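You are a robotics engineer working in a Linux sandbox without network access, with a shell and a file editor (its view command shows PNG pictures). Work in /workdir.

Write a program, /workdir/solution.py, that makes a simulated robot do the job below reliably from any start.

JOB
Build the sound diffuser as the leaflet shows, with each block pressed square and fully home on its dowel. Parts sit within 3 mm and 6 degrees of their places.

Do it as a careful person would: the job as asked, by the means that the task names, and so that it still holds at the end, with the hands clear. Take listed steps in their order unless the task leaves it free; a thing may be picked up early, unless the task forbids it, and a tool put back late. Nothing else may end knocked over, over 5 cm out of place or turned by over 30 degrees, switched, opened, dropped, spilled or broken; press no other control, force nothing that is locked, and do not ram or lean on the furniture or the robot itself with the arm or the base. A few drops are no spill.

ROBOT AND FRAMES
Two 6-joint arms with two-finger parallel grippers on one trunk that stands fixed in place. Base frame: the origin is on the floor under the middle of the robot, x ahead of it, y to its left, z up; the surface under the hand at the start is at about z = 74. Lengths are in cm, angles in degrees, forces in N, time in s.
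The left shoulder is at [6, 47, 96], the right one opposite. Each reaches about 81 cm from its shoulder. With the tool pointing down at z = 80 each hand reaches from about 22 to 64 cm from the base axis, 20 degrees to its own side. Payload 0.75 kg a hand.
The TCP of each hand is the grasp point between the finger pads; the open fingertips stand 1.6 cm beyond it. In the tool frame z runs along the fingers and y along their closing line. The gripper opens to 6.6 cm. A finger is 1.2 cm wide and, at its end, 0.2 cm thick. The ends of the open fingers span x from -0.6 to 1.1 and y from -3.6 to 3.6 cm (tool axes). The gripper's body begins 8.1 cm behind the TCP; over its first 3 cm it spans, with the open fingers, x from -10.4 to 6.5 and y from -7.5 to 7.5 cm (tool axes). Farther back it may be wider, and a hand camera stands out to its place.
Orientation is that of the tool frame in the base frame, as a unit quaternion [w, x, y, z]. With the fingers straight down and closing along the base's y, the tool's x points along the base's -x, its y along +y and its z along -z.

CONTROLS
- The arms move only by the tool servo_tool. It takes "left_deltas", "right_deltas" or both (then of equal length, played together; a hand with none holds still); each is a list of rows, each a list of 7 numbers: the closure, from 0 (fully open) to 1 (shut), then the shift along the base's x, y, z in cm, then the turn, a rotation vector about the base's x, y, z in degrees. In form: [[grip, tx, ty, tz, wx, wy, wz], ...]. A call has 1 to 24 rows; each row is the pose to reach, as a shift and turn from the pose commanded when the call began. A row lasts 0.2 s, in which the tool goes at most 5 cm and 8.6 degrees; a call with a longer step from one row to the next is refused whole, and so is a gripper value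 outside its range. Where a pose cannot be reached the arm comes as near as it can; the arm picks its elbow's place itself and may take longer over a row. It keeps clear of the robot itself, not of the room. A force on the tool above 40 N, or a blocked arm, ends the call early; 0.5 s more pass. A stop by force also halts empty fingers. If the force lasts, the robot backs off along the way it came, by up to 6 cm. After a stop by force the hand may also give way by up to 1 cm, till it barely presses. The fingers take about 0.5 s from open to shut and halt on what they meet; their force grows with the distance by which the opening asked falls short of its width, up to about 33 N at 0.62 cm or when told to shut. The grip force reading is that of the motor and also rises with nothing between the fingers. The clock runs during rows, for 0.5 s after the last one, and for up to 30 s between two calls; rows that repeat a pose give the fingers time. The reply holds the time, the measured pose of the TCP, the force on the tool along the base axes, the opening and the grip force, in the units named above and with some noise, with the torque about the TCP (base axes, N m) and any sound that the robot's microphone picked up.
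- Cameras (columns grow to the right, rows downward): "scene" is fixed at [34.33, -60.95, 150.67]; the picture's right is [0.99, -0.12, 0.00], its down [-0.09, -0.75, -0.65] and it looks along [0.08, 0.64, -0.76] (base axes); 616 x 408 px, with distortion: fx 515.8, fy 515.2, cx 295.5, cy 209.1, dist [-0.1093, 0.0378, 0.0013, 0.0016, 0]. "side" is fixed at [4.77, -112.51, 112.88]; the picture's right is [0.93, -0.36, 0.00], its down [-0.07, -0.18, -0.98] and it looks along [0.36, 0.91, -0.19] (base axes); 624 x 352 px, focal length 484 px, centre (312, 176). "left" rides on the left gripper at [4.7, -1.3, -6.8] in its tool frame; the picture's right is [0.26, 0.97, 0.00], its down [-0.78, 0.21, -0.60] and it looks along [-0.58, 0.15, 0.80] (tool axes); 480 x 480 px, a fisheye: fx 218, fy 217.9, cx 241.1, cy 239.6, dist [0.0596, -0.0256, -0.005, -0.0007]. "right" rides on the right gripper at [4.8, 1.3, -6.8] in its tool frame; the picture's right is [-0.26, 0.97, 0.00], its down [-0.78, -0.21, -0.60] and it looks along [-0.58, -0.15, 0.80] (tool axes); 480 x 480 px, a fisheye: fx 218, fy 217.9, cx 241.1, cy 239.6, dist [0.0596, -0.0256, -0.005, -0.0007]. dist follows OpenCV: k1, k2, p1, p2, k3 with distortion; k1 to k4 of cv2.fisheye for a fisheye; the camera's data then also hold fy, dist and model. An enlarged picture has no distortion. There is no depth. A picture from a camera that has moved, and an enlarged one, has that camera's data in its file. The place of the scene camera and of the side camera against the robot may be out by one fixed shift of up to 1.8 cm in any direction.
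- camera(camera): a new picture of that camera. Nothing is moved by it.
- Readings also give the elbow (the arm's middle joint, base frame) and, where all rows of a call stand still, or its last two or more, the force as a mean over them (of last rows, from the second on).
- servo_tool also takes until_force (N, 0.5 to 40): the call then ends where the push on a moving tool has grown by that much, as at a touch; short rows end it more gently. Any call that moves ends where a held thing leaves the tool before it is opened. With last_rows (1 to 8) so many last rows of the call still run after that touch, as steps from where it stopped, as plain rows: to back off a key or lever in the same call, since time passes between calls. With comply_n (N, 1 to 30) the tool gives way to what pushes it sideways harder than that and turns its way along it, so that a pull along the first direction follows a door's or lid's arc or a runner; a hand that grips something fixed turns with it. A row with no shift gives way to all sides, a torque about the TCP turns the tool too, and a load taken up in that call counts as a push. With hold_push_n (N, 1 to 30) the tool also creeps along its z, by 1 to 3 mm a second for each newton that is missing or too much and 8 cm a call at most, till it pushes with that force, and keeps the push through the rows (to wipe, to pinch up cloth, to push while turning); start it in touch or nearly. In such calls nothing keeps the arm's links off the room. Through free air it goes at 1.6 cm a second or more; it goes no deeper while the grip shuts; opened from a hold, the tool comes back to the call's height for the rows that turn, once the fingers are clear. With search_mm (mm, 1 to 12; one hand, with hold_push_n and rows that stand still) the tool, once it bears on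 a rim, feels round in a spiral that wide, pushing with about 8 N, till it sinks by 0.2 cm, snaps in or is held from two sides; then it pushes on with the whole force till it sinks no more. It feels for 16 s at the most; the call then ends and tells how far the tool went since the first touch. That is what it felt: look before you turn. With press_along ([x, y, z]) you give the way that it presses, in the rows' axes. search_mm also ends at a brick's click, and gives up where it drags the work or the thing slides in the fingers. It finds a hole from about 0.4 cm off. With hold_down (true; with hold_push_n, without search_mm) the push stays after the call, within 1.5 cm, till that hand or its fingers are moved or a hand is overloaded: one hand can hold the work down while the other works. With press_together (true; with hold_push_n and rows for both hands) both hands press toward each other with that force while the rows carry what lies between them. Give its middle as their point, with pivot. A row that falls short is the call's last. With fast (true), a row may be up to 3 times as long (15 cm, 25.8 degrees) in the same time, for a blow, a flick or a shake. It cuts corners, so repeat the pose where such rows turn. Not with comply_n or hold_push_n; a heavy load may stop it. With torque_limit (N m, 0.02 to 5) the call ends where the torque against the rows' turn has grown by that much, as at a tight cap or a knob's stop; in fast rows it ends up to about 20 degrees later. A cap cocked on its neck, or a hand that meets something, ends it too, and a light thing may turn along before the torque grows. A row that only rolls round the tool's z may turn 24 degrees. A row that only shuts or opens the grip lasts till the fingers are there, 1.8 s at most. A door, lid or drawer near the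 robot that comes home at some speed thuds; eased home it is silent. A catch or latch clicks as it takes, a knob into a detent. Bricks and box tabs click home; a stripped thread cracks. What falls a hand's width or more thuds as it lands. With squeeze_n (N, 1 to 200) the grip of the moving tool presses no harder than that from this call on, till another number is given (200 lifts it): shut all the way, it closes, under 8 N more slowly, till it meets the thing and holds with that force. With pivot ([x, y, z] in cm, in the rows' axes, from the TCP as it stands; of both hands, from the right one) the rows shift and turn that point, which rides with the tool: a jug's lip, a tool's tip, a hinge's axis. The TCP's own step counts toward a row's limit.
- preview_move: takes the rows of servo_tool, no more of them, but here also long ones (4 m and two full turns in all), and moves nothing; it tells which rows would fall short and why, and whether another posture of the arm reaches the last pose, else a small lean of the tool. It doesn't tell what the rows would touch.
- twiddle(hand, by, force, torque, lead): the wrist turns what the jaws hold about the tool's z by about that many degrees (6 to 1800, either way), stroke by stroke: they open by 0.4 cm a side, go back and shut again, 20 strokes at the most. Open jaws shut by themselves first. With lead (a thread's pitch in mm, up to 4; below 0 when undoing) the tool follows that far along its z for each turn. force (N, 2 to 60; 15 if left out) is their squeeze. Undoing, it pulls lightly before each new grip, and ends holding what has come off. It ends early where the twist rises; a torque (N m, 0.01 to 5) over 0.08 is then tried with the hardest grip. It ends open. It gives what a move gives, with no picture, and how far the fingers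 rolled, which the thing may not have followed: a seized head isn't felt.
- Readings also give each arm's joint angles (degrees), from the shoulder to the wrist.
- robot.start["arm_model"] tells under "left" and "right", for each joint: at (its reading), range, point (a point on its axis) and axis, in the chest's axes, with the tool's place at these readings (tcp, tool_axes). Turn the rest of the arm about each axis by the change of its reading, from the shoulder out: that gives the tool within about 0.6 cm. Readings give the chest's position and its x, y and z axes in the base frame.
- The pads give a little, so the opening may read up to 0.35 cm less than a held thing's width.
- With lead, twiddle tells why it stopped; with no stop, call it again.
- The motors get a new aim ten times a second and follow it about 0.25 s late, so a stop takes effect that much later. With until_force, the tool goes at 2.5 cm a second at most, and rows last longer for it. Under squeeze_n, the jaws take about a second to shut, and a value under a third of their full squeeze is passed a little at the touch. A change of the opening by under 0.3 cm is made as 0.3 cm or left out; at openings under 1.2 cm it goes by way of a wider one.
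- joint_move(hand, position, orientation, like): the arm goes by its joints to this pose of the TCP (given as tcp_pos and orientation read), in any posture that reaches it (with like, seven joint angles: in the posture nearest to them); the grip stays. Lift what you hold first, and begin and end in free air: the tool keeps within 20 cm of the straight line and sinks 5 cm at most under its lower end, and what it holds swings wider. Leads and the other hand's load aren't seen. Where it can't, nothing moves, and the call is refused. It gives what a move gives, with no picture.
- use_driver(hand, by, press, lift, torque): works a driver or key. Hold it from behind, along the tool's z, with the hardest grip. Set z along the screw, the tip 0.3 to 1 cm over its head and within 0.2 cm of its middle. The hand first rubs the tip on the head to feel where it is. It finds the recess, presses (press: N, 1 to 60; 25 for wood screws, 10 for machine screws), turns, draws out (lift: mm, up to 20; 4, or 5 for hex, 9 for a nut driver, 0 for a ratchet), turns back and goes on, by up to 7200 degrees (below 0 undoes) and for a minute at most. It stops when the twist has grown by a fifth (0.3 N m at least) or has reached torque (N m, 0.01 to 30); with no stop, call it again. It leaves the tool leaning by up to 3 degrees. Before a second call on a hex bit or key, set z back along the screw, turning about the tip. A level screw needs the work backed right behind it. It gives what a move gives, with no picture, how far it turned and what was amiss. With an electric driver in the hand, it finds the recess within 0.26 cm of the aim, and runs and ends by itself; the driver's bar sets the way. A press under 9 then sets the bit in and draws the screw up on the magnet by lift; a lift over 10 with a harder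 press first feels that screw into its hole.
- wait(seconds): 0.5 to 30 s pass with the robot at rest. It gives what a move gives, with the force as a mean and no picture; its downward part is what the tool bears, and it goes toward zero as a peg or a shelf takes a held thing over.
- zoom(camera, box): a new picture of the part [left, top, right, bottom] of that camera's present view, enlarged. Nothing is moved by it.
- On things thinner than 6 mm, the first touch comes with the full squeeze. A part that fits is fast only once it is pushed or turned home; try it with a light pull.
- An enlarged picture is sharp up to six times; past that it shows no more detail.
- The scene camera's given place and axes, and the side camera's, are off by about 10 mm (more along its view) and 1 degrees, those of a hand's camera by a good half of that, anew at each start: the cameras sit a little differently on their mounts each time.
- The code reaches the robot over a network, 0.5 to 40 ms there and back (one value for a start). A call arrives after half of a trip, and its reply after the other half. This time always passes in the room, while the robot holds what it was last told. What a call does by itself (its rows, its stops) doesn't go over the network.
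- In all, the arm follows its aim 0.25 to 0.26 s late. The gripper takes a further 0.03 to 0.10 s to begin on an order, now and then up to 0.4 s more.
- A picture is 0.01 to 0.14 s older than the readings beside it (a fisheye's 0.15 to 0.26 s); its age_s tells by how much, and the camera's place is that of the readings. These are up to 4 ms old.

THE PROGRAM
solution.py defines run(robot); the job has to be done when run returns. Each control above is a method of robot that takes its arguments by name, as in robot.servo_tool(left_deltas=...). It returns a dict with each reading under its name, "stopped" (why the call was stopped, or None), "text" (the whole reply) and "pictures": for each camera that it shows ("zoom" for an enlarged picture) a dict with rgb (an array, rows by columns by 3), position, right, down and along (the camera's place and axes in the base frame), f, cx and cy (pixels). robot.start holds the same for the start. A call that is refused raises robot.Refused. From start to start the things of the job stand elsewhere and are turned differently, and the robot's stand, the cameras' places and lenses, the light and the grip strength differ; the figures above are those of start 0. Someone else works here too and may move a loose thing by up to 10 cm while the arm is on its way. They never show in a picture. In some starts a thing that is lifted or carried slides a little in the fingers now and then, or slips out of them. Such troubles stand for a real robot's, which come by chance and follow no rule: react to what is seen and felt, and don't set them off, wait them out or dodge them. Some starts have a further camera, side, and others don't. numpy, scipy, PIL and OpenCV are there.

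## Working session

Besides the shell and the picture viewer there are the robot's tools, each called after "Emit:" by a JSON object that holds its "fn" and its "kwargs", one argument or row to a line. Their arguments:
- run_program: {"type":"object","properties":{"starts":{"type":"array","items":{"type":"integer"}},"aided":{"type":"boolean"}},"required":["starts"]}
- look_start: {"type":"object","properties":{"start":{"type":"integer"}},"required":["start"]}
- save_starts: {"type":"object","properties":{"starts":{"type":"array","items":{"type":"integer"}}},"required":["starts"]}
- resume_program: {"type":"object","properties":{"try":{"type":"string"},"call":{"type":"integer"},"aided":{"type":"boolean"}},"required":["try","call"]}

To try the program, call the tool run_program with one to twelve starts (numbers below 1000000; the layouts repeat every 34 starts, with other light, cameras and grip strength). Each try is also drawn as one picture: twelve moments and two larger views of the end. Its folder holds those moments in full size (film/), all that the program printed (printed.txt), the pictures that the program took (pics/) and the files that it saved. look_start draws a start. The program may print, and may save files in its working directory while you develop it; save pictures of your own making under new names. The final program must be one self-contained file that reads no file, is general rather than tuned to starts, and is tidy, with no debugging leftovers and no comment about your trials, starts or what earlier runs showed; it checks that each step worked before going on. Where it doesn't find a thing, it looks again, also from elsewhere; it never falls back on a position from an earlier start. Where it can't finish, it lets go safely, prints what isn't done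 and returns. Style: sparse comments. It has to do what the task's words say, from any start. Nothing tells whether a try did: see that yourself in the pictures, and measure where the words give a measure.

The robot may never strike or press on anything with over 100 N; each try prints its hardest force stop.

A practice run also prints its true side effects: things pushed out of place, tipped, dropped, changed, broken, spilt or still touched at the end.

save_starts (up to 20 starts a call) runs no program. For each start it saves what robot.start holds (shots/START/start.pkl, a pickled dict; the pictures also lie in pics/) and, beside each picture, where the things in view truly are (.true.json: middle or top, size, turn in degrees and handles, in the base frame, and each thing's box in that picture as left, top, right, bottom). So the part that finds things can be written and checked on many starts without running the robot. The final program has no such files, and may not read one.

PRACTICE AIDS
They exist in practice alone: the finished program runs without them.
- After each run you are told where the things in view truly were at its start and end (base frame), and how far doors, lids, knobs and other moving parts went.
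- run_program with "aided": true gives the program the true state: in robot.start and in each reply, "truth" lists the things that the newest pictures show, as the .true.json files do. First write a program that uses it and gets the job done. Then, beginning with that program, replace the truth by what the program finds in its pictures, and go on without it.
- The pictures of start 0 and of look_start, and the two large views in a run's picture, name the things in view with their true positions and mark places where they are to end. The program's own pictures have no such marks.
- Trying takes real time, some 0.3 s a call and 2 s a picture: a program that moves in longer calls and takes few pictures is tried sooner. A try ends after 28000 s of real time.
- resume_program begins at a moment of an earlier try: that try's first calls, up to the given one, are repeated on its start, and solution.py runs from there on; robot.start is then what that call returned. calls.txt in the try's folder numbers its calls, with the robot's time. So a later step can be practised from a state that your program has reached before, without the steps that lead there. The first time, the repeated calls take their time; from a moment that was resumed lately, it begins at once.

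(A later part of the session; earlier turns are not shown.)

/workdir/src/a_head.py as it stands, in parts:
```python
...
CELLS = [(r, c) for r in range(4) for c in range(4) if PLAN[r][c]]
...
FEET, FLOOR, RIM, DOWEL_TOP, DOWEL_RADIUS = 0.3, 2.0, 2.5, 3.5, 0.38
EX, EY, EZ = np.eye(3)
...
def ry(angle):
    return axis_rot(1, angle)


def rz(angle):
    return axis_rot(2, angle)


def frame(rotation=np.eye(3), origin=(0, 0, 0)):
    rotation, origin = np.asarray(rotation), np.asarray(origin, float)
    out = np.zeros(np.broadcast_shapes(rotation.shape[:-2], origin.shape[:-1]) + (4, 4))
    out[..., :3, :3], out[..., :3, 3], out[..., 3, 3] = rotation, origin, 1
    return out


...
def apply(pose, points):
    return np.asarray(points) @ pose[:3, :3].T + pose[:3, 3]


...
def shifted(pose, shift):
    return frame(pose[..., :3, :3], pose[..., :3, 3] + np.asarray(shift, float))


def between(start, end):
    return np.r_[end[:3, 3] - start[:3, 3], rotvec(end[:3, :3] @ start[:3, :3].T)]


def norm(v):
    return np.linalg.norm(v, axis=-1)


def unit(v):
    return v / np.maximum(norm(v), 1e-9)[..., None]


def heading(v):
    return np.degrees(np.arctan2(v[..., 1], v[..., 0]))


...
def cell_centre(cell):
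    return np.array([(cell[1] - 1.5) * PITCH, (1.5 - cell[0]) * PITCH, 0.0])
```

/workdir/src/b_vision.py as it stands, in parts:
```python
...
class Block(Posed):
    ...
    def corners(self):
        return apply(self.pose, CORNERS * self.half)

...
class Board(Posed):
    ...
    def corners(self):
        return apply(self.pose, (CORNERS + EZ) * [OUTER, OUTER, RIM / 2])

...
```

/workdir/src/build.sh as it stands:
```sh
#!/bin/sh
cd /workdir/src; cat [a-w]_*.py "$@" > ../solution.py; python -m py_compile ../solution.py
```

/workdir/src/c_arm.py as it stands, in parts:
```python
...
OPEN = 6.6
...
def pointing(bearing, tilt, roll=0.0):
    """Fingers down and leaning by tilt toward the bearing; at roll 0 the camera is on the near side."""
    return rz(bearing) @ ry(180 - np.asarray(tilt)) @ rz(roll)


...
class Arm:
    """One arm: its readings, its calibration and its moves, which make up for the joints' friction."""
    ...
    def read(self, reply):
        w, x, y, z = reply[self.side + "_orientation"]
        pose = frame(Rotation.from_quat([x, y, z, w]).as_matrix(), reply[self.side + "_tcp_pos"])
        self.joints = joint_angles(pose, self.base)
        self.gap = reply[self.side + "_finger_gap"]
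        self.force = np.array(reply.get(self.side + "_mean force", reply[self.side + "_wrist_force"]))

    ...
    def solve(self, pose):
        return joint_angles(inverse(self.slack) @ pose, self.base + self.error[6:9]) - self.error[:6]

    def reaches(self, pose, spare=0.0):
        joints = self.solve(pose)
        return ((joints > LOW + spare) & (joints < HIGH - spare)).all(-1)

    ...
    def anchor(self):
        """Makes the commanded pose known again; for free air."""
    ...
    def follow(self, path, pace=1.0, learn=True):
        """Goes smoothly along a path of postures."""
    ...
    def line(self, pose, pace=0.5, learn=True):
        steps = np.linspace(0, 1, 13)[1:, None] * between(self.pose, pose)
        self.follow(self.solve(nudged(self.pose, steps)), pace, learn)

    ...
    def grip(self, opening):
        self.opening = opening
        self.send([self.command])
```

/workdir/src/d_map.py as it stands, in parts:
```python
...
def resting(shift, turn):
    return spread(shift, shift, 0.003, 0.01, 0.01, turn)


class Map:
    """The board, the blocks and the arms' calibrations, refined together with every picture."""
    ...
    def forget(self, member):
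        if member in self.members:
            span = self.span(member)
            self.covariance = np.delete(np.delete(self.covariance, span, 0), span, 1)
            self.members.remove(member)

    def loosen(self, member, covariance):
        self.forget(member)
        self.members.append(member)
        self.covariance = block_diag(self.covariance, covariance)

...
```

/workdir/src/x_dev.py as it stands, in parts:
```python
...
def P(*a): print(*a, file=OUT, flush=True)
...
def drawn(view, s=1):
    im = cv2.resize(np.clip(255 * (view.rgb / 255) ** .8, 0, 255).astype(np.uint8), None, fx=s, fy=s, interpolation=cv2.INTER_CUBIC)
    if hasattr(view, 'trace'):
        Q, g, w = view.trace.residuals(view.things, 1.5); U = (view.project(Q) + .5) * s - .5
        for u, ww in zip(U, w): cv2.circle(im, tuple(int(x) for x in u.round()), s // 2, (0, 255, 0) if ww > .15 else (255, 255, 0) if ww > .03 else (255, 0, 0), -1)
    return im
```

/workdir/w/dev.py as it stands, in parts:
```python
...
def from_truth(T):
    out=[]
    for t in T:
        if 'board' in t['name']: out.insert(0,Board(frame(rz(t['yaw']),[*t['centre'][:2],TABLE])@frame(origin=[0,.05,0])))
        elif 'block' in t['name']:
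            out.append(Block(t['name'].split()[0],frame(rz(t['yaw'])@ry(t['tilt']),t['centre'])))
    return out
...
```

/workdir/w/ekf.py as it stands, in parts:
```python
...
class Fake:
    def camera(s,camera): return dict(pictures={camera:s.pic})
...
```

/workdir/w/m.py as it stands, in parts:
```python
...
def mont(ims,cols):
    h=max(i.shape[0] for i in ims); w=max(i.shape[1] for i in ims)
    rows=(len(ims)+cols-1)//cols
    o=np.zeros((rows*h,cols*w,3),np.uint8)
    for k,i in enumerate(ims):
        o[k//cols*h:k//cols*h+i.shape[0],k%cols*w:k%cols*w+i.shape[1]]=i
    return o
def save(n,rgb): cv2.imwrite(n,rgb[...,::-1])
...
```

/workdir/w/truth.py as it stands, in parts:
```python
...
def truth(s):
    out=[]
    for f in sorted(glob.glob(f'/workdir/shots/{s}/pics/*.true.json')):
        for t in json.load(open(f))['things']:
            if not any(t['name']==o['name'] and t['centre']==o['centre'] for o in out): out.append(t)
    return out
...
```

```bash
cd /workdir; cat src/x_dev.py src/x5.py; cat w/dev.py w/m.py w/truth.py w/ekf.py
```

```text
# ---- development helpers
import pickle, time, traceback
np.set_printoptions(precision=2, suppress=True, linewidth=200)
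OUT = open('out.txt', 'w')
def P(*a): print(*a, file=OUT, flush=True)
def from_truth(T):
    out = []
    for t in T:
        if 'board' in t['name']: out.insert(0, Board(frame(rz(t['yaw']), [*t['centre'][:2], TABLE]) @ frame(origin=[0, .05, 0])))
        elif 'block' in t['name']: out.append(Block(t['name'].split()[0], frame(rz(t['yaw']) @ ry(t['tilt']), t['centre'])))
    return out
def drawn(view, s=1):
    im = cv2.resize(np.clip(255 * (view.rgb / 255) ** .8, 0, 255).astype(np.uint8), None, fx=s, fy=s, interpolation=cv2.INTER_CUBIC)
    if hasattr(view, 'trace'):
        Q, g, w = view.trace.residuals(view.things, 1.5); U = (view.project(Q) + .5) * s - .5
        for u, ww in zip(U, w): cv2.circle(im, tuple(int(x) for x in u.round()), s // 2, (0, 255, 0) if ww > .15 else (255, 255, 0) if ww > .03 else (255, 0, 0), -1)
    return im
def go(a, pose, pace=1):
    q = a.solve(pose)
    if not a.reaches(pose): P('UNREACH', q)
    a.follow(np.linspace(a.joints, q, 20)[1:], pace)
N = [0]
def look(M, a, tag):
    v = M.look(a); N[0] += 1
    cv2.imwrite('v%02d_%s.png' % (N[0], tag), drawn(v, 2)[..., ::-1]); return v
def grasp(theta, depth, spin):
    """tool in block frame"""
    R = rz(spin) @ ry(180 - theta)
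    return R
def run(robot):
    A = {h: Arm(robot, h) for h in ('left', 'right')}; a = A['right']; M = Map(list(A.values()))
    T = from_truth(robot.start['truth']); M.board = T[0]; M.blocks = T[1:]
    for t in T: M.loosen(t, resting(.2, 1))
    for x in A.values(): x.anchor()
    go(A['left'], frame(pointing(-20, 0), [28, 40, 104]))
    for p, b, t, r in (([40, -12, 100], 45, 10, 0), ([44, -10, 96], 0, 25, 60), ([42, -8, 94], 90, 25, -60), ([46, -14, 92], 40, 5, 110), ([40, -8, 90], 40, 20, 170)):
        pose = frame(pointing(b, t, r if r < 150 else 150), p); go(a, pose); P('go err', between(a.pose, pose)); look(M, a, 's')
    near = lambda x, y: min(M.loose(), key=lambda b: norm(b.pose[:2, 3] - [x, y]))
    def pick(b, theta, depth):
        opts = []
        for spin in (0, 90, 180, 270):
            for th in (theta, -theta):
                R = rz(spin) @ ry(180 - th); g = frame(R, (b.length / 2 - depth) * EZ - 0.9 * R[:, 2])
                W = b.pose @ g
                if abs(W[2, 1]) < .1 and W[2, 2] < -.4 and a.reaches(W) and W[2, 0] <= 0.01: opts.append((abs(a.solve(W)[5]), len(opts), g))
        g = min(opts)[2]
        go(a, shifted(a.pose, [0, 0, max(0, 92 - a.pose[2, 3])])); go(a, shifted(b.pose @ g, [0, 0, 14])); a.line(shifted(b.pose @ g, [0, 0, 5])); look(M, a, 'hover')
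        W = b.pose @ g; a.line(W); P('grasp err', between(a.pose, W)); a.grip(0); P('gap', a.gap, 'moved', between(W, a.pose))
        M.forget(b); b.ride(a); a.load = b; l0 = b.local.copy()
        a.line(shifted(a.pose, [0, 0, 8])); look(M, a, 'held'); P('in hand', between(l0, b.local), b.seen, 'gap', a.gap)
        return g
    def insert(b, cell, offs):
        opts = []
        for spin in (0, 90, 180, 270):
            S = frame(rz(spin), cell_centre(cell) + (FLOOR + b.length / 2) * EZ); W = M.board.pose @ S @ inverse(b.local)
            if a.reaches(W): opts.append((abs(abs(a.solve(W)[5]) - 150) + abs(a.solve(W)[3]) * 2, spin, S))
        S = min(opts)[2]; goal = lambda h: shifted(M.board.pose @ S, [0, 0, h]) @ inverse(b.local)
        err = lambda: between(M.board.pose @ S, b.pose)
        go(a, shifted(a.pose, [0, 0, max(0, goal(7)[2, 3] - a.pose[2, 3])])); go(a, goal(7), .7); look(M, a, 'over'); P('over', err(), b.seen)
        a.line(goal(2.6), .3); look(M, a, 'over')
        for off in offs:
            o = np.array([*off, 0.]); g2 = lambda h: shifted(goal(h), o)
            a.line(g2(2.3), .3); a.line(g2(1.9), .3); look(M, a, 'over'); e0 = err()
            a.line(g2(1.65), .3); e1 = err(); a.line(g2(.7), .2, False); e2 = err(); look(M, a, 'touch'); P('off', o[:2], 'seen', e0[:3], 'above', e1[:3], 'touch', e2, 'seen', err(), 'dq', a.joints - a.command)
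            if err()[2] < 1.15: break
        ref = M.board.pose @ S; start = a.pose; B0 = M.board.pose.copy(); l0 = b.local.copy()
        c0 = a.command.copy(); q0 = a.joints.copy()
        try:
            for d in (.5, 1, 2, 3, 4, 5, 6, 7):
                c = c0 + a.solve(shifted(start, [0, 0, -d])) - q0; cs = list(np.linspace(a.command, c, 4)[1:]) + [c, c]
                r = a.send(cs); e0 = between(ref, b.pose); sl = a.slack.copy()
                txt = [l for l in r['text'].split('\n') if 'sound' in l or 'click' in l]
                M.loosen(M.board, resting(.2, 1)); look(M, a, 'press'); P('d', d, 'read', e0, 'seen', err(), 'F', a.force, 'dq', a.joints - a.command, 'hand', between(l0, b.local)[[0, 2, 4]], txt)
                if abs(between(l0, b.local)[4]) > 5: break
        except Halted as e: P('halt', e, a.force, between(ref, b.pose))
        P('board moved', between(B0, M.board.pose))
        a.send([a.joints - a.lag.mean(0)] * 2) if norm(a.joints - a.command) < 4 else a.send(list(np.linspace(a.command, a.joints - a.lag.mean(0), 6)[1:]))
        look(M, a, 'relax'); P('relaxed', err())
        a.grip(5.2); b.ride(M.board); a.load = None; a.line(shifted(a.pose, [0, 0, 6])); a.anchor(); v = look(M, a, 'after')
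        tw = Block(b.kind, b.pose); adjust([v], [tw], [tw], spread(.3, .3, .5, 2, 2, 3), (6, 3, 2), [t for t in M.things() if t is not b]); P('seated', between(M.board.pose @ S, tw.pose)); b.pose = tw.pose
        a.grip(OPEN)
    b = near(29.3, -10.8); pick(b, 0, 1.2); insert(b, (3, 3), [(.25, 0), (-.25, 0), (0, .25), (0, -.25), (.16, 0), (0, .16), (-.16, 0), (0, -.16), (.08, 0), (0, 0)])
    b = near(48.8, -17.8); pick(b, 0, 1.2); insert(b, (2, 3), [(0, 0), (0, 0), (.1, 0), (-.1, 0), (0, .1), (0, -.1)])
    go(a, shifted(a.pose, [0, 0, 10])); look(M, a, 'end')
import sys,os,pickle,time,glob
SRC='/workdir/src/'
for _f in sorted(glob.glob(SRC+'[a-w]_*.py')): exec(compile(open(_f).read(),_f,'exec'))
from m import load,mont,save
from truth import truth
np.set_printoptions(precision=2,suppress=True,linewidth=200)
def from_truth(T):
    out=[]
    for t in T:
        if 'board' in t['name']: out.insert(0,Board(frame(rz(t['yaw']),[*t['centre'][:2],TABLE])@frame(origin=[0,.05,0])))
        elif 'block' in t['name']:
            out.append(Block(t['name'].split()[0],frame(rz(t['yaw'])@ry(t['tilt']),t['centre'])))
    return out
def draw(view,traces=(),things=None,s=2):
    im=cv2.resize(np.clip(255*(view.rgb/255)**.8,0,255).astype(np.uint8),None,fx=s,fy=s,interpolation=cv2.INTER_CUBIC)
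    m=cv2.resize(view.clear,None,fx=s,fy=s,interpolation=cv2.INTER_NEAREST)==0
    im[m]=im[m]*0.8+np.array([0,0,50])
    for tr in traces:
        P,g,w=tr.residuals(things,1.5); U=(view.project(P)+.5)*s-.5
        for u,ww in zip(U,w): cv2.circle(im,tuple(int(x) for x in u.round()),1,(0,255,0) if ww>.15 else (255,255,0) if ww>.03 else (255,0,0),-1)
    return im
import pickle, numpy as np, cv2, sys
def load(s): return pickle.load(open(f'/workdir/shots/{s}/start.pkl','rb'))
def mont(ims,cols):
    h=max(i.shape[0] for i in ims); w=max(i.shape[1] for i in ims)
    rows=(len(ims)+cols-1)//cols
    o=np.zeros((rows*h,cols*w,3),np.uint8)
    for k,i in enumerate(ims):
        o[k//cols*h:k//cols*h+i.shape[0],k%cols*w:k%cols*w+i.shape[1]]=i
    return o
def save(n,rgb): cv2.imwrite(n,rgb[...,::-1])
def plot(series,w=320,h=220,title='',line=False):
    im=np.full((h,w,3),255,np.uint8); X=np.concatenate([s[0] for s in series]); Y=np.concatenate([s[1] for s in series])
    x0,x1,y0,y1=X.min(),X.max(),Y.min(),Y.max(); x1+=1e-6; y1+=1e-6
    f=lambda x,y:(int(10+(x-x0)/(x1-x0)*(w-20)),int(h-10-(y-y0)/(y1-y0)*(h-30)))
    cv2.line(im,f(0,y0),f(0,y1),(200,200,200)); cv2.line(im,f(x0,0),f(x1,0),(200,200,200))
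    for s,c in zip(series,[(220,0,0),(0,0,220),(0,150,0),(0,0,0),(200,0,200),(0,180,180)]):
        for x,y in zip(*s): cv2.circle(im,f(x,y),2,c,-1)
        if line: cv2.polylines(im,[np.array([f(x,y) for x,y in zip(*s)])],False,c)
    cv2.putText(im,f'{title} x{x0:.1f}..{x1:.1f} y{y0:.2f}..{y1:.2f}',(2,12),0,.42,(0,0,0)); cv2.rectangle(im,(0,0),(w-1,h-1),(0,0,0))
    return im
import json,glob
def truth(s):
    out=[]
    for f in sorted(glob.glob(f'/workdir/shots/{s}/pics/*.true.json')):
        for t in json.load(open(f))['things']:
            if not any(t['name']==o['name'] and t['centre']==o['centre'] for o in out): out.append(t)
    return out
if __name__=='__main__':
    from m import *
    for s in range(34):
        T=truth(s); d=load(s)
        b=[t for t in T if t['name']=='diffuser board'][0]
        from collections import Counter
        bl=[t for t in T if 'block' in t['name']]
        print(s,b['centre'],b['size'],b['yaw'],dict(Counter((t['name'][:3],t['tilt'],t['size'][2]) for t in bl)).values(), 'x',min(t['centre'][0] for t in bl),max(t['centre'][0] for t in bl),'y',min(t['centre'][1] for t in bl),max(t['centre'][1] for t in bl),list(d['pictures'])[3:],d['chest position'],d['arm_model']['left']['point'][1], set(t['name'] for t in T if 'block' not in t['name'])-{'diffuser board'})
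from dev import *
class Fake:
    def camera(s,camera): return dict(pictures={camera:s.pic})
for s in map(int,sys.argv[1:]):
    D=pickle.load(open(f'../runs/005_start{s}/log.pkl','rb')); R=Fake(); R.start=D['start']
    arms={h:Arm(R,h) for h in ('left','right')}; M=Map(list(arms.values())); T=from_truth(truth(s))
    M.board=T[0]; M.blocks=T[1:]
    for t in T: M.loosen(t,resting(.3,1))
    for i,e in enumerate([e for e in D['log'] if e['kind']=='pic']):
        a=arms[e['side']]; R.pic=e['pic']; a.read(e['r']); t0=time.time()
        a.slack=np.eye(4); pred=a.pose
        v=M.look(a); n,sup=np.array(list(v.support.values())).T
        if i%22 in (0,1,2,3,4,5,6,8,12,21): print(s,a.side[0],i%22,'surprise',between(pred,a.pose),'mount',a.error[9:12],'sd',np.sqrt(M.covariance[M.span(a),M.span(a)].diagonal())[9:12],'%.2f'%((n*sup).sum()/n.sum()),'%.2fs'%(time.time()-t0))
```

View /workdir/start0/pics/000_scene.png

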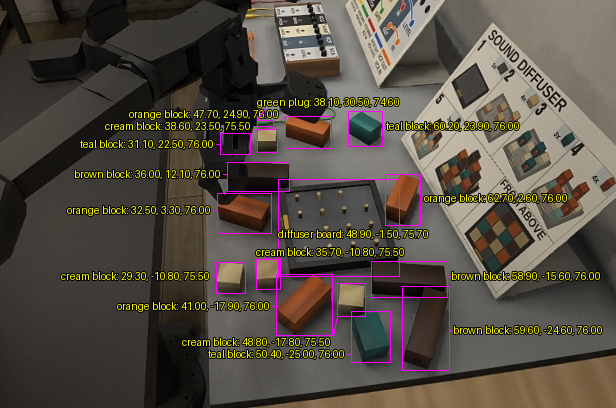

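```bash
cd /workdir; ls runs; ls runs/011_start0 | head -50; cat runs/011_start0/out.txt | head -60; cat runs/011_start0/calls.txt | tail -3; ls shots/0 shots/0/pics; cat shots/0/pics/*scene.true.json | head -c 1500
```

```text
003_start0
004_start0
005_start0
005_start16
005_start6
005_start9
006_start0
007_start0
008_start0
009_start0
009_start9
010_start0
011_start0
calls.txt
film
film.png
out.txt
pics
printed.txt
solution.py
v01_s.png
v02_s.png
v03_s.png
v04_s.png
v05_s.png
v06_hover.png
v07_held.png
v08_over.png
v09_over.png
v10_over.png
v11_touch.png
v12_over.png
v13_touch.png
v14_over.png
v15_touch.png
v16_over.png
v17_touch.png
v18_press.png
v19_press.png
v20_press.png
v21_press.png
v22_press.png
v23_relax.png
v24_after.png
v25_hover.png
v26_held.png
v27_over.png
v28_over.png
v29_over.png
v30_touch.png
v31_press.png
v32_press.png
v33_press.png
v34_relax.png
v35_after.png
v36_end.png
go err [-0.05 -0.01  0.03 -0.03  0.17  0.02]
go err [ 0.11  0.03  0.1   0.12 -0.19 -0.19]
go err [-0.05  0.08 -0.05  0.02  0.1   0.12]
go err [ 0.07  0.04  0.03  0.09  0.05 -0.26]
go err [-0.01  0.09 -0.25 -0.16  0.18 -0.07]
grasp err [ 0.01  0.05 -0.14 -0.14 -0.05  0.14]
gap 3.9 moved [ 0.01 -0.    0.13  0.21 -0.05  0.26]
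in hand [ 0.01  0.04 -0.04  0.16 -0.08  0.2 ] 0.9082213917610641 gap 3.9
over [ 0.   -0.1   6.81 -0.35  0.05  0.3 ] 0.9292695452098901
off [0.25 0.  ] seen [0.29 0.12 2.01] above [0.2  0.05 1.56] touch [ 0.14  0.04  1.29  0.2  -0.22 -0.03] seen [ 0.11  0.08  1.29  0.09 -0.02 -0.04] dq [ 0.26 -0.55  0.41 -0.17  0.3   0.36]
off [-0.25  0.  ] seen [-0.31  0.01  1.86] above [-0.28  0.08  1.56] touch [-0.11 -0.01  1.19  0.07 -0.21 -0.11] seen [-0.11  0.03  1.22 -0.34 -0.26 -0.24] dq [ 0.05 -0.1  -0.22 -0.26  0.64  0.27]
off [0.   0.25] seen [0.06 0.32 2.1 ] above [0.12 0.29 1.78] touch [ 0.14  0.17  1.36  0.12 -0.42 -0.25] seen [ 0.13  0.16  1.37 -0.08 -0.45 -0.2 ] dq [-0.19 -0.55  0.24 -0.17  0.34  0.04]
off [ 0.   -0.25] seen [-0.16 -0.31  1.86] above [ 0.12 -0.16  1.7 ] touch [-0.06 -0.08  0.87  0.32 -0.13  0.08] seen [-0.06 -0.08  0.9   0.33 -0.15 -0.06] dq [ 0.    0.01  0.17  0.21 -0.06  0.27]
d 0.5 read [-0.02 -0.1   0.33  0.24 -0.24 -0.1 ] seen [-0.07 -0.07  0.3   0.13 -0.18 -0.3 ] F [0.85 0.21 3.82] dq [-0.    0.1   0.13  0.06 -0.11  0.36] hand [-0.01  0.01 -0.13] []
d 1 read [-0.12 -0.08 -0.04  0.12 -0.18 -0.34] seen [-0.06 -0.05 -0.01  0.31 -0.28 -0.11] F [-1.68 -2.18  7.69] dq [ 0.08 -0.1   0.25  0.1  -0.01  0.42] hand [ 0.01 -0.    0.11] []
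d 2 read [ 0.05 -0.02 -0.07  0.48 -0.45  0.09] seen [-0.01  0.01 -0.04 -0.14  0.11  0.28] F [-4.7  -5.63 17.91] dq [ 0.01 -0.95 -0.09  0.03  0.95  0.19] hand [ 0.01 -0.03 -0.54] []
d 3 read [ 0.02 -0.01 -0.07  0.02  0.11  0.28] seen [-0.    0.01 -0.04 -0.16  0.2   0.3 ] F [-12.51 -13.16  28.59] dq [-0.01 -2.06  0.04  0.2   1.81  0.13] hand [-0.   -0.05 -0.68] []
d 4 read [ 0.07  0.2  -0.59  0.23 -0.05  0.17] seen [ 0.    0.   -0.04 -0.2  -0.02  0.32] F [-11.83 -13.36  34.18] dq [ 0.09 -2.54  0.03  0.23  1.87  0.36] hand [-0.21 -0.6  -1.15] []
halt stopped in row 3 (right hand): the force on the tool passed its limit at 45 N (the readings are from after the stop); the commanded pose is now the measured one [-2.9 -3.2  4.1] [-0.03 -0.03 -0.   -0.28  0.06  0.45]
board moved [ 0.06 -0.02  0.   -0.    0.    0.05]
relaxed [-0.    0.01 -0.01 -0.18  0.15  0.13]
seated [ 0.03  0.03 -0.03 -0.68  0.57  0.32]
grasp err [-0.13 -0.05 -0.02 -0.55  0.05  0.12]
gap 3.9 moved [ 0.11  0.03 -0.    0.54 -0.05 -0.13]
in hand [ 0.01 -0.06 -0.03  0.17  0.44  0.3 ] 0.9688754510736964 gap 3.9
over [ 0.    0.07  6.9   0.34  0.48 -0.04] 0.9757554188326386
off [0. 0.] seen [ 0.   -0.02  1.74] above [ 0.13 -0.13  1.61] touch [-0.06 -0.06  0.56 -0.27 -0.02  0.15] seen [-0.05 -0.07  0.61  0.52  0.37 -0.62] dq [-0.05  0.41  0.22 -0.13 -0.1  -0.12]
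d 0.5 read [-0.06 -0.09  0.09  0.52  0.48 -0.76] seen [-0.02 -0.08  0.19  0.08  0.57 -0.24] F [-3.39 -3.18  3.05] dq [-0.07  0.47  0.13 -0.06  0.01 -0.03] hand [ 0.02 -0.11 -0.03] []
d 1 read [-0.07 -0.13  0.11  0.19  0.56 -0.36] seen [-0.01 -0.1   0.15 -0.14  0.45 -0.12] F [-7.83 -7.32  7.25] dq [-0.11 -0.02  0.31  0.03  0.31 -0.15] hand [ 0.02 -0.17  0.07] []
d 2 read [ 0.04 -0.08  0.07 -0.02  0.34 -0.12] seen [-0.01  0.02 -0.06  0.1   0.15  0.03] F [-17.06 -17.45  16.78] dq [-0.11 -0.68 -0.19 -0.01  1.33 -0.26] hand [-0.02 -0.    0.24] []
halt stopped in row 4 (right hand): the force on the tool passed its limit at 40 N (the readings are from after the stop); the commanded pose is now the measured one [5.2 6.8 4.4] [-0.03  0.   -0.05  0.1   0.15 -0.03]
board moved [-0.01 -0.04  0.   -0.    0.   -0.06]
relaxed [ 0.03 -0.04  0.38 -0.36  0.24 -0.29]
seated [ 0.16 -0.09  0.61  0.08  0.42 -0.14]
UNREACH [  44.91   58.84   11.77   -3.24  108.02 -137.65]
108 155.4 s servo_tool
109 157.3 s servo_tool
110 157.3 s camera
shots/0:
pics
start.pkl

shots/0/pics:
000_left.json
000_left.png
000_left.true.json
000_right.json
000_right.png
000_right.true.json
000_scene.json
000_scene.png
000_scene.true.json
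000_side.json
000_side.png
000_side.true.json
{"time_s": 0.0, "things": [{"name": "diffuser board", "centre": [48.9, -1.5, 75.7], "size": [19.1, 19.2, 3.5], "yaw": -90.0, "tilt": 0, "foot_top_z": [74.0, 77.5], "box": [278, 179, 399, 276]}, {"name": "cream block", "centre": [48.8, -17.8, 75.5], "size": [4.0, 4.0, 3.0], "yaw": 75.0, "tilt": 0, "foot_top_z": [74.0, 77.0], "box": [337, 283, 365, 316]}, {"name": "cream block", "centre": [29.3, -10.8, 75.5], "size": [4.0, 4.0, 3.0], "yaw": -103.0, "tilt": 0, "foot_top_z": [74.0, 77.0], "box": [216, 262, 245, 293]}, {"name": "cream block", "centre": [35.7, -10.8, 75.5], "size": [4.0, 4.0, 3.0], "yaw": 87.0, "tilt": 0, "foot_top_z": [74.0, 77.0], "box": [256, 259, 280, 289]}, {"name": "cream block", "centre": [38.6, 23.5, 75.5], "size": [4.0, 4.0, 3.0], "yaw": -7.0, "tilt": 0, "foot_top_z": [74.0, 77.0], "box": [257, 129, 277, 152]}, {"name": "teal block", "centre": [50.4, -25.0, 76.0], "size": [4.0, 4.0, 6.0], "yaw": -85.0, "tilt": 90, "foot_top_z": [74.0, 78.0], "box": [351, 311, 390, 362]}, {"name": "teal block", "centre": [31.1, 22.5, 76.0], "size": [4.0, 4.0, 6.0], "yaw": 17.0, "tilt": 90, "foot_top_z": [74.0, 78.0], "box": [220, 133, 250, 154]}, {"name": "teal block", "centre": [60.2, 23.9, 76.0], "size": [4.0, 4.0, 6.0], "yaw": -53.0, "tilt": 90, "foot_top_z": [74.0, 78.0], "box": [348, 111, 382, 146]}, {"name": "orange block", "centre": [47.7, 24.9, 76.0], "size": [4.0, 4.0, 9.0], "yaw": -33.0, "tilt": 90, "foot_top_z": [74.0, 78.0], "box": [285, 116, 331, 148]}, {"name"
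```

```bash
cd /workdir/w; cat > lay.py <<'E'
from dev import *
COL=dict(cream=(230,215,170),teal=(0,150,150),orange=(240,120,0),brown=(110,70,50),board=(60,60,60))
def top(things,s=3,title='',extra=None):
    im=np.full((int(60*s),int(110*s),3),235,np.uint8)
    f=lambda p:np.stack([(55-p[...,1])*s,(80-p[...,0])*s],-1).round().astype(np.int32)
    for sy in (47,-47):
        for r in (56,66): cv2.circle(im,tuple(f(np.array([6.,sy]))),int(r*s),(170,170,255),1)
    for t in things:
        cv2.fillConvexPoly(im,cv2.convexHull(f(t.corners())),COL[t.kind])
        if t.kind=='board': cv2.circle(im,tuple(f(apply(t.pose,[0,-9,0]))),3,(255,255,0),-1)
        else: cv2.circle(im,tuple(f(apply(t.pose,[0,0,-t.length/2]))),2,(255,0,0),-1)
    if extra: extra(im,f)
    cv2.putText(im,title,(2,12),0,.45,(0,0,0)); cv2.rectangle(im,(0,0),im.shape[1::-1],(0,0,0)); return im
if __name__=='__main__':
    ims=[]
    for s in range(34):
        T=truth(s); th=from_truth(T)
        def ex(im,f):
            for t in T:
                if 'block' not in t['name'] and 'board' not in t['name']: cv2.circle(im,tuple(f(np.array(t['centre']))),3,(200,0,200),1)
        ims.append(top(th,3,f'{s} n={len(th)-1}',ex))
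    save('a.png',mont(ims,5))
E
python lay.py
```

```text
(no output)
```

View /workdir/w/a.png

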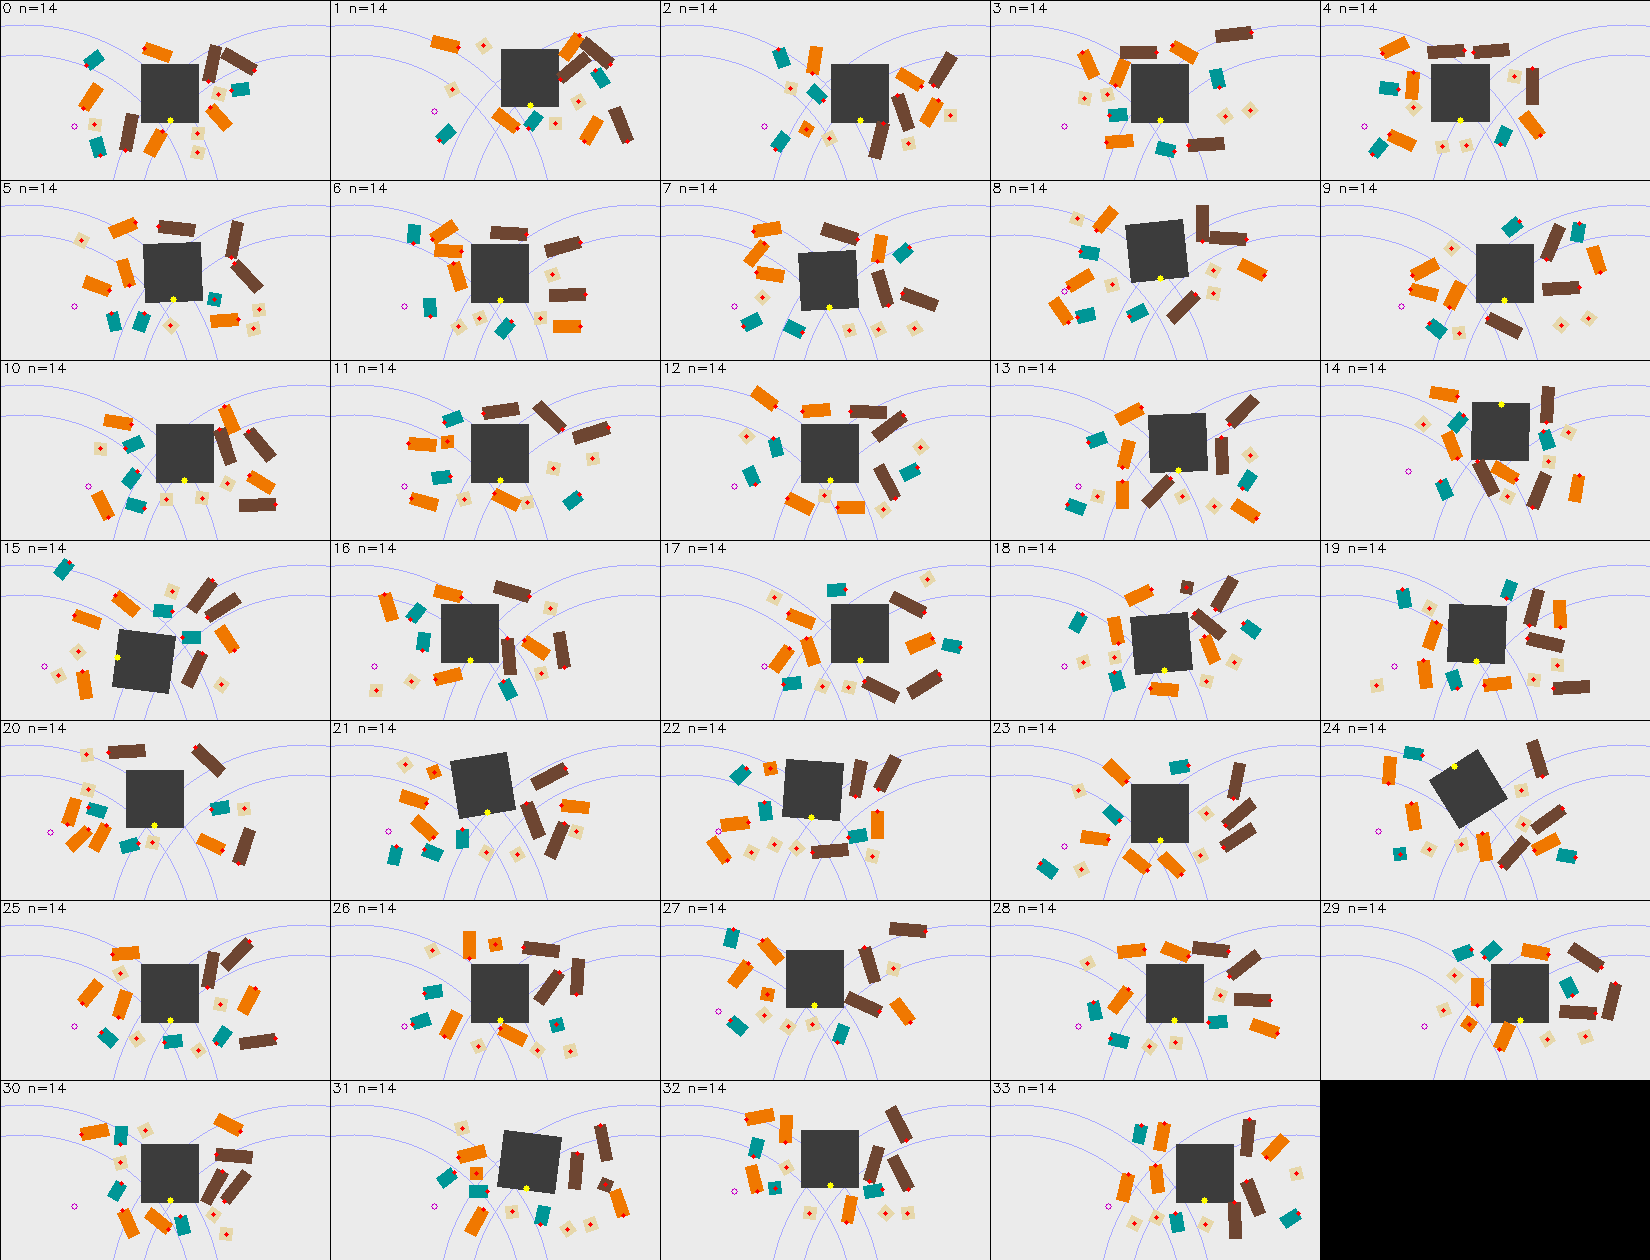

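```bash
cd /workdir/src; cat > x6.py <<'E'
def go(a, pose, pace=1):
    q = a.solve(pose)
    if not a.reaches(pose): P('UNREACH', q)
    a.follow(np.linspace(a.joints, q, 20)[1:], pace)
N = [0]
def look(M, a, tag):
    v = M.look(a); N[0] += 1
    cv2.imwrite('v%02d_%s.png' % (N[0], tag), drawn(v, 2)[..., ::-1]); return v
def run(robot):
    A = {h: Arm(robot, h) for h in ('left', 'right')}; a = A['right']; M = Map(list(A.values()))
    T = from_truth(robot.start['truth']); M.board = T[0]; M.blocks = T[1:]
    for t in T: M.loosen(t, resting(.2, 1))
    for x in A.values(): x.anchor()
    go(A['left'], frame(pointing(-20, 0), [28, 40, 104]))
    for p, b, t, r in (([40, -12, 100], 45, 10, 0), ([44, -10, 96], 0, 25, 60), ([42, -8, 94], 90, 25, -60), ([46, -14, 92], 40, 5, 110), ([40, -8, 90], 40, 20, 170)):
        pose = frame(pointing(b, t, r if r < 150 else 150), p); go(a, pose); look(M, a, 's')
    B = M.board; opts = []
    for c in CELLS:
        for d in CELLS:
            if abs(c[0] - d[0]) + abs(c[1] - d[1]) != 1: continue
            mid = (cell_centre(c) + cell_centre(d)) / 2; yaw = heading(cell_centre(d) - cell_centre(c)) - 90
            for th in (0, 15, -15, 25, -25):
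                R = rz(yaw) @ ry(180 - th); g = frame(R, mid + (FLOOR + .5) * EZ - 1.7 * R[:, 2] * [1, 1, 1] + 0.6 * R[:, 2] * [1, 1, 0])
                if a.reaches(B.pose @ g, 3) and a.reaches(shifted(B.pose @ g, [0, 0, 8]), 2): opts.append((norm(mid) + abs(th) * .1 + abs(a.solve(B.pose @ g)[5]) * .01, len(opts), g))
    g = min(opts)[2]; P(min(opts)[0], g)
    go(a, shifted(B.pose @ g, [0, 0, 8])); look(M, a, 'hover'); a.line(shifted(B.pose @ g, [0, 0, 2.5]), .4); look(M, a, 'hover'); a.line(B.pose @ g, .4)
    a.grip(0); P('gap', a.gap); B0 = B.pose.copy(); W = a.pose
    for k in (1, 2, 3):
        goal = shifted(W, np.array([-4., -3, 0]) * k); a.line(goal, .3, False); P('err', between(goal, a.pose), a.force, a.gap)
        B.pose = shifted(B0, (a.pose[:3, 3] - W[:3, 3]) * [1, 1, 0]); p = B.pose.copy(); M.loosen(B, resting(.5, 3)); 
        M.blocks = [b for b in M.blocks if norm(b.pose[:2, 3] - B.pose[:2, 3]) > 17 or M.forget(b)]
        look(M, a, 'drag'); P('slip', between(p, B.pose), 'total', between(B0, B.pose))
    a.grip(OPEN); a.line(shifted(a.pose, [0, 0, 10])); look(M, a, 'end'); P('total', between(B0, B.pose))
E
./build.sh x_dev.py x6.py
```

```text
(no output)
```

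Emit:
{"fn": "run_program", "kwargs": {
  "starts": [8],
  "aided": true
}}

```text
start 8: the program crashed; ended at 52 s after 25 calls; force stops 0; side effects: none; picture: runs/012_start8/film.png
truly, at the start (base frame, cm): diffuser board middle [56.4, -0.6, 75.7], turned -84.0 degrees; cream block middle [49.9, -19.3, 75.5], turned 152.0 degrees; cream block middle [42.4, -19.4, 75.5], turned -8.0 degrees; cream block middle [45.2, 14.5, 75.5], turned 14.0 degrees; cream block middle [67.2, 26.1, 75.5], turned -108.0 degrees; teal block middle [35.8, 6.0, 76.0], turned -66.0 degrees; teal block middle [35.0, 23.2, 76.0], turned -79.0 degrees; teal block middle [55.8, 22.0, 76.0], turned -101.0 degrees; orange block middle [66.9, 16.7, 76.0], turned -40.0 degrees; orange block middle [50.2, -32.3, 76.0], turned 64.0 degrees; orange block middle [46.7, 25.2, 76.0], turned -59.0 degrees; orange block middle [36.5, 31.4, 76.0], turned 34.0 degrees; brown block middle [37.7, -9.2, 76.0], turned 135.0 degrees; brown block middle [65.6, -15.6, 76.0], turned 0.0 degrees; brown block middle [60.8, -24.2, 76.0], turned 87.0 degrees; green plug middle [43.1, 30.5, 74.6], turned -90.0 degrees
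truly, at the end (base frame, cm): diffuser board middle [51.5, -4.3, 75.7], turned -78.0 degrees; cream block middle [49.9, -19.3, 75.5], turned 152.0 degrees; cream block middle [42.4, -19.4, 75.5], turned -8.0 degrees; cream block middle [45.2, 14.5, 75.5], turned 14.0 degrees; cream block middle [67.2, 26.1, 75.5], turned -108.0 degrees; teal block middle [35.8, 6.0, 76.0], turned -66.0 degrees; teal block middle [35.0, 23.2, 76.0], turned -79.0 degrees; teal block middle [55.8, 22.0, 76.0], turned -101.0 degrees; orange block middle [66.9, 16.7, 76.0], turned -40.0 degrees; orange block middle [50.2, -32.3, 76.0], turned 64.0 degrees; orange block middle [46.7, 25.2, 76.0], turned -59.0 degrees; orange block middle [36.5, 31.4, 76.0], turned 34.0 degrees; brown block middle [37.7, -9.2, 76.0], turned 135.0 degrees; brown block middle [65.6, -15.6, 76.0], turned 0.0 degrees; brown block middle [60.8, -24.2, 76.0], turned 87.0 degrees; blue plug middle [43.1, 39.0, 74.6], turned -90.0 degrees
Traceback (most recent call last):
  File "solution.py", line 814, in run
    goal = shifted(W, np.array([-4., -3, 0]) * k); a.line(goal, .3, False); P('err', between(goal, a.pose), a.force, a.gap)
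                                                   ~~~~~~^^^^^^^^^^^^^^^^^
  File "solution.py", line 648, in line
    self.follow(self.solve(nudged(self.pose, steps)), pace, learn)
    ~~~~~~~~~~~^^^^^^^^^^^^^^^^^^^^^^^^^^^^^^^^^^^^^^^^^^^^^^^^^^^
  File "solution.py", line 626, in follow
    self.pursue(np.transpose([np.interp(marks, effort, q) for q in path.T]), learn)
    ~~~~~~~~~~~^^^^^^^^^^^^^^^^^^^^^^^^^^^^^^^^^^^^^^^^^^^^^^^^^^^^^^^^^^^^^^^^^^^^
  File "solution.py", line 640, in pursue
    self.send(commands[first:first + 24])
    ~~~~~~~~~^^^^^^^^^^^^^^^^^^^^^^^^^^^^
  File "solution.py", line 601, in send
    raise Halted(reply["stopped"])
<run_path>.Halted: stopped in row 5 (right hand): the held thing left the tool; the commanded pose is now the measured one
```

```bash
cd /workdir/runs/012_start8; cat out.txt; cat calls.txt | tail -12; ls; cd ../../w; python -c "
from m import *
import glob
f=sorted(glob.glob('../runs/012_start8/v*.png'))[-3:]
save('a.png',mont([cv2.resize(cv2.imread(x)[...,::-1],None,fx=.6,fy=.6) for x in f],3))"
```

```text
7.645330740268705 [[-0.   -1.    0.    4.15]
 [-0.91  0.    0.42 -2.54]
 [-0.42  0.   -0.91  4.04]
 [ 0.    0.    0.    1.  ]]
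gap 4.88
err [ 0.06  0.07  0.    0.14 -0.16  0.11] [11.7 11.5 -4.7] 4.88
slip [-0.07  0.13  0.   -0.    0.    3.28] total [-4.   -2.8   0.   -0.    0.    3.28]
14 36.0 s servo_tool
15 36.0 s camera
16 39.4 s servo_tool
17 42.8 s servo_tool
18 42.8 s camera
19 45.0 s servo_tool
20 45.0 s camera
21 46.6 s servo_tool
22 48.0 s servo_tool
23 50.3 s servo_tool
24 50.3 s camera
25 52.4 s servo_tool
calls.txt
film
film.png
out.txt
pics
printed.txt
solution.py
v01_s.png
v02_s.png
v03_s.png
v04_s.png
v05_s.png
v06_hover.png
v07_hover.png
v08_drag.png
```

View /workdir/w/a.png

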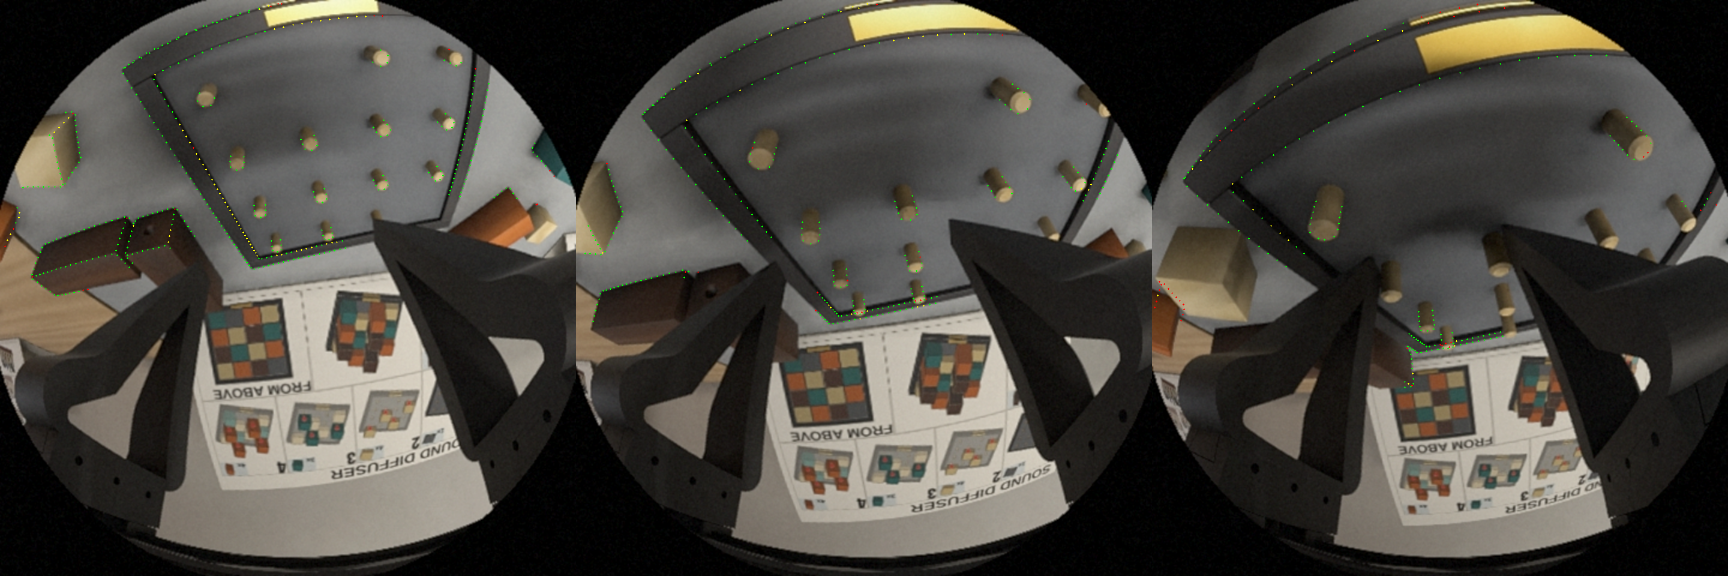

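```bash
cd /workdir/src; python - <<'E'
s=open('x6.py').read()
i=s.index("    for c in CELLS:"); j=s.index("    g = min(opts)[2]")
s=s[:i]+'''    way = unit(np.array([-4., -3, 0])) @ B.pose[:3, :3]
    for c in CELLS:
        mid = cell_centre(c)
        for yaw in (0, 180):
            R = rz(heading(way) + 90 + yaw) @ ry(180); g = frame(R, mid + (FLOOR + .45 + 1.7) * EZ)
            if mid @ way > 0 and a.reaches(B.pose @ g, 3) and a.reaches(shifted(B.pose @ g, [0, 0, 8]), 2): opts.append((norm(np.cross(mid, way)) + abs(a.solve(B.pose @ g)[5]) * .001, len(opts), g))
'''+s[j:]
s=s.replace("go(a, shifted(B.pose @ g, [0, 0, 8]));","a.grip(3.0); go(a, shifted(B.pose @ g, [0, 0, 8]));").replace("a.grip(OPEN); a.line","a.grip(3.0); a.line").replace("[-4., -3, 0]) * k","[-3.6, -2.7, 0]) * k")
open('x6.py','w').write(s)
E
./build.sh x_dev.py x6.py
```

```text
(no output)
```

Emit:
{"fn": "run_program", "kwargs": {
  "starts": [8],
  "aided": true
}}

```text
start 8: the program ran to its end; ended at 65 s after 33 calls; force stops 0; side effects: none; picture: runs/013_start8/film.png
truly, at the start (base frame, cm): diffuser board middle [56.4, -0.6, 75.7], turned -84.0 degrees; cream block middle [49.9, -19.3, 75.5], turned 152.0 degrees; cream block middle [42.4, -19.4, 75.5], turned -8.0 degrees; cream block middle [45.2, 14.5, 75.5], turned 14.0 degrees; cream block middle [67.2, 26.1, 75.5], turned -108.0 degrees; teal block middle [35.8, 6.0, 76.0], turned -66.0 degrees; teal block middle [35.0, 23.2, 76.0], turned -79.0 degrees; teal block middle [55.8, 22.0, 76.0], turned -101.0 degrees; orange block middle [66.9, 16.7, 76.0], turned -40.0 degrees; orange block middle [50.2, -32.3, 76.0], turned 64.0 degrees; orange block middle [46.7, 25.2, 76.0], turned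 -59.0 degrees; orange block middle [36.5, 31.4, 76.0], turned 34.0 degrees; brown block middle [37.7, -9.2, 76.0], turned 135.0 degrees; brown block middle [65.6, -15.6, 76.0], turned 0.0 degrees; brown block middle [60.8, -24.2, 76.0], turned 87.0 degrees; green plug middle [43.1, 30.5, 74.6], turned -90.0 degrees
truly, at the end (base frame, cm): diffuser board middle [46.2, -9.4, 75.7], turned -89.0 degrees; cream block middle [49.6, -20.9, 75.5], turned -179.0 degrees; cream block middle [41.7, -21.0, 75.5], turned 1.0 degrees; cream block middle [45.2, 14.5, 75.5], turned 14.0 degrees; cream block middle [67.2, 26.1, 75.5], turned -108.0 degrees; teal block middle [35.8, 6.0, 76.0], turned -66.0 degrees; teal block middle [35.0, 23.2, 76.0], turned -79.0 degrees; teal block middle [55.8, 22.0, 76.0], turned -101.0 degrees; orange block middle [66.9, 16.7, 76.0], turned -40.0 degrees; orange block middle [50.2, -32.3, 76.0], turned 64.0 degrees; orange block middle [46.7, 25.2, 76.0], turned -59.0 degrees; orange block middle [36.5, 31.4, 76.0], turned 34.0 degrees; brown block middle [33.7, -9.4, 76.0], turned 100.0 degrees; brown block middle [64.4, -17.1, 76.0], turned 41.0 degrees; brown block middle [60.8, -26.5, 76.0], turned 93.0 degrees; blue plug middle [43.1, 39.0, 74.6], turned -90.0 degrees
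```

```bash
cd /workdir/runs/013_start8; cat out.txt
```

```text
2.245958812154868 [[ 0.86  0.51 -0.    6.23]
 [ 0.51 -0.86 -0.   -6.23]
 [-0.    0.   -1.    4.15]
 [ 0.    0.    0.    1.  ]]
gap 0.76
err [ 0.18  0.09  0.03  0.16 -0.28 -0.06] [14.9 11.9 -3.9] 0.76
slip [ 0.14 -0.32  0.    0.   -0.   -2.28] total [-3.28 -2.93  0.    0.   -0.   -2.28]
err [ 0.11  0.04 -0.07 -0.03 -0.29  0.21] [12.1  9.6 -4.5] 0.76
slip [ 0.19 -0.19  0.    0.   -0.   -3.22] total [-6.9  -5.55  0.    0.   -0.   -3.22]
err [ 0.11  0.03 -0.    0.07 -0.15 -0.11] [10.2  8.6 -6.5] 0.76
slip [ 0.08 -0.05  0.    0.   -0.   -0.78] total [-10.61  -8.12   0.     0.    -0.    -0.78]
total [-10.63  -8.13   0.     0.    -0.    -0.8 ]
```

```bash
cd /workdir/src; cat > x7.py <<'E'
def go(a, pose, pace=1):
    q = a.solve(pose)
    if not a.reaches(pose): P('UNREACH', q)
    a.follow(np.linspace(a.joints, q, 20)[1:], pace)
SURVEY = ((40, 16, 102, 0, 40), (47, 7, 99, 22, 140), (57, 24, 99, 25, 150), (47, 40, 98, 18, 75), (38, 30, 97, 5, -10), (50, 18, 96, 20, -85), (38, 5, 95, 15, -145))
def run(robot):
    A = {h: Arm(robot, h) for h in ('left', 'right')}; log = []
    for x in A.values(): x.anchor()
    park = lambda a: go(a, frame(pointing(10 * a.sign, 0), [27, -42 * a.sign, 104]))
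    park(A['left'])
    for a in (A['right'], A['left']):
        for x, y, z, tilt, roll in SURVEY:
            p = np.array([x, -y * a.sign, z]); go(a, frame(pointing(heading(p - a.base), tilt, roll * a.sign), p))
            r = robot.camera(camera=a.side); log.append(dict(side=a.side, pic=r['pictures'][a.side], joints=a.joints, gap=a.gap))
        park(a)
    log.append(dict(side='scene', pic=robot.camera(camera='scene')['pictures']['scene']))
    pickle.dump(dict(start=robot.start, log=log), open('log.pkl', 'wb'))
E
./build.sh x_dev.py x7.py
```

```text
(no output)
```

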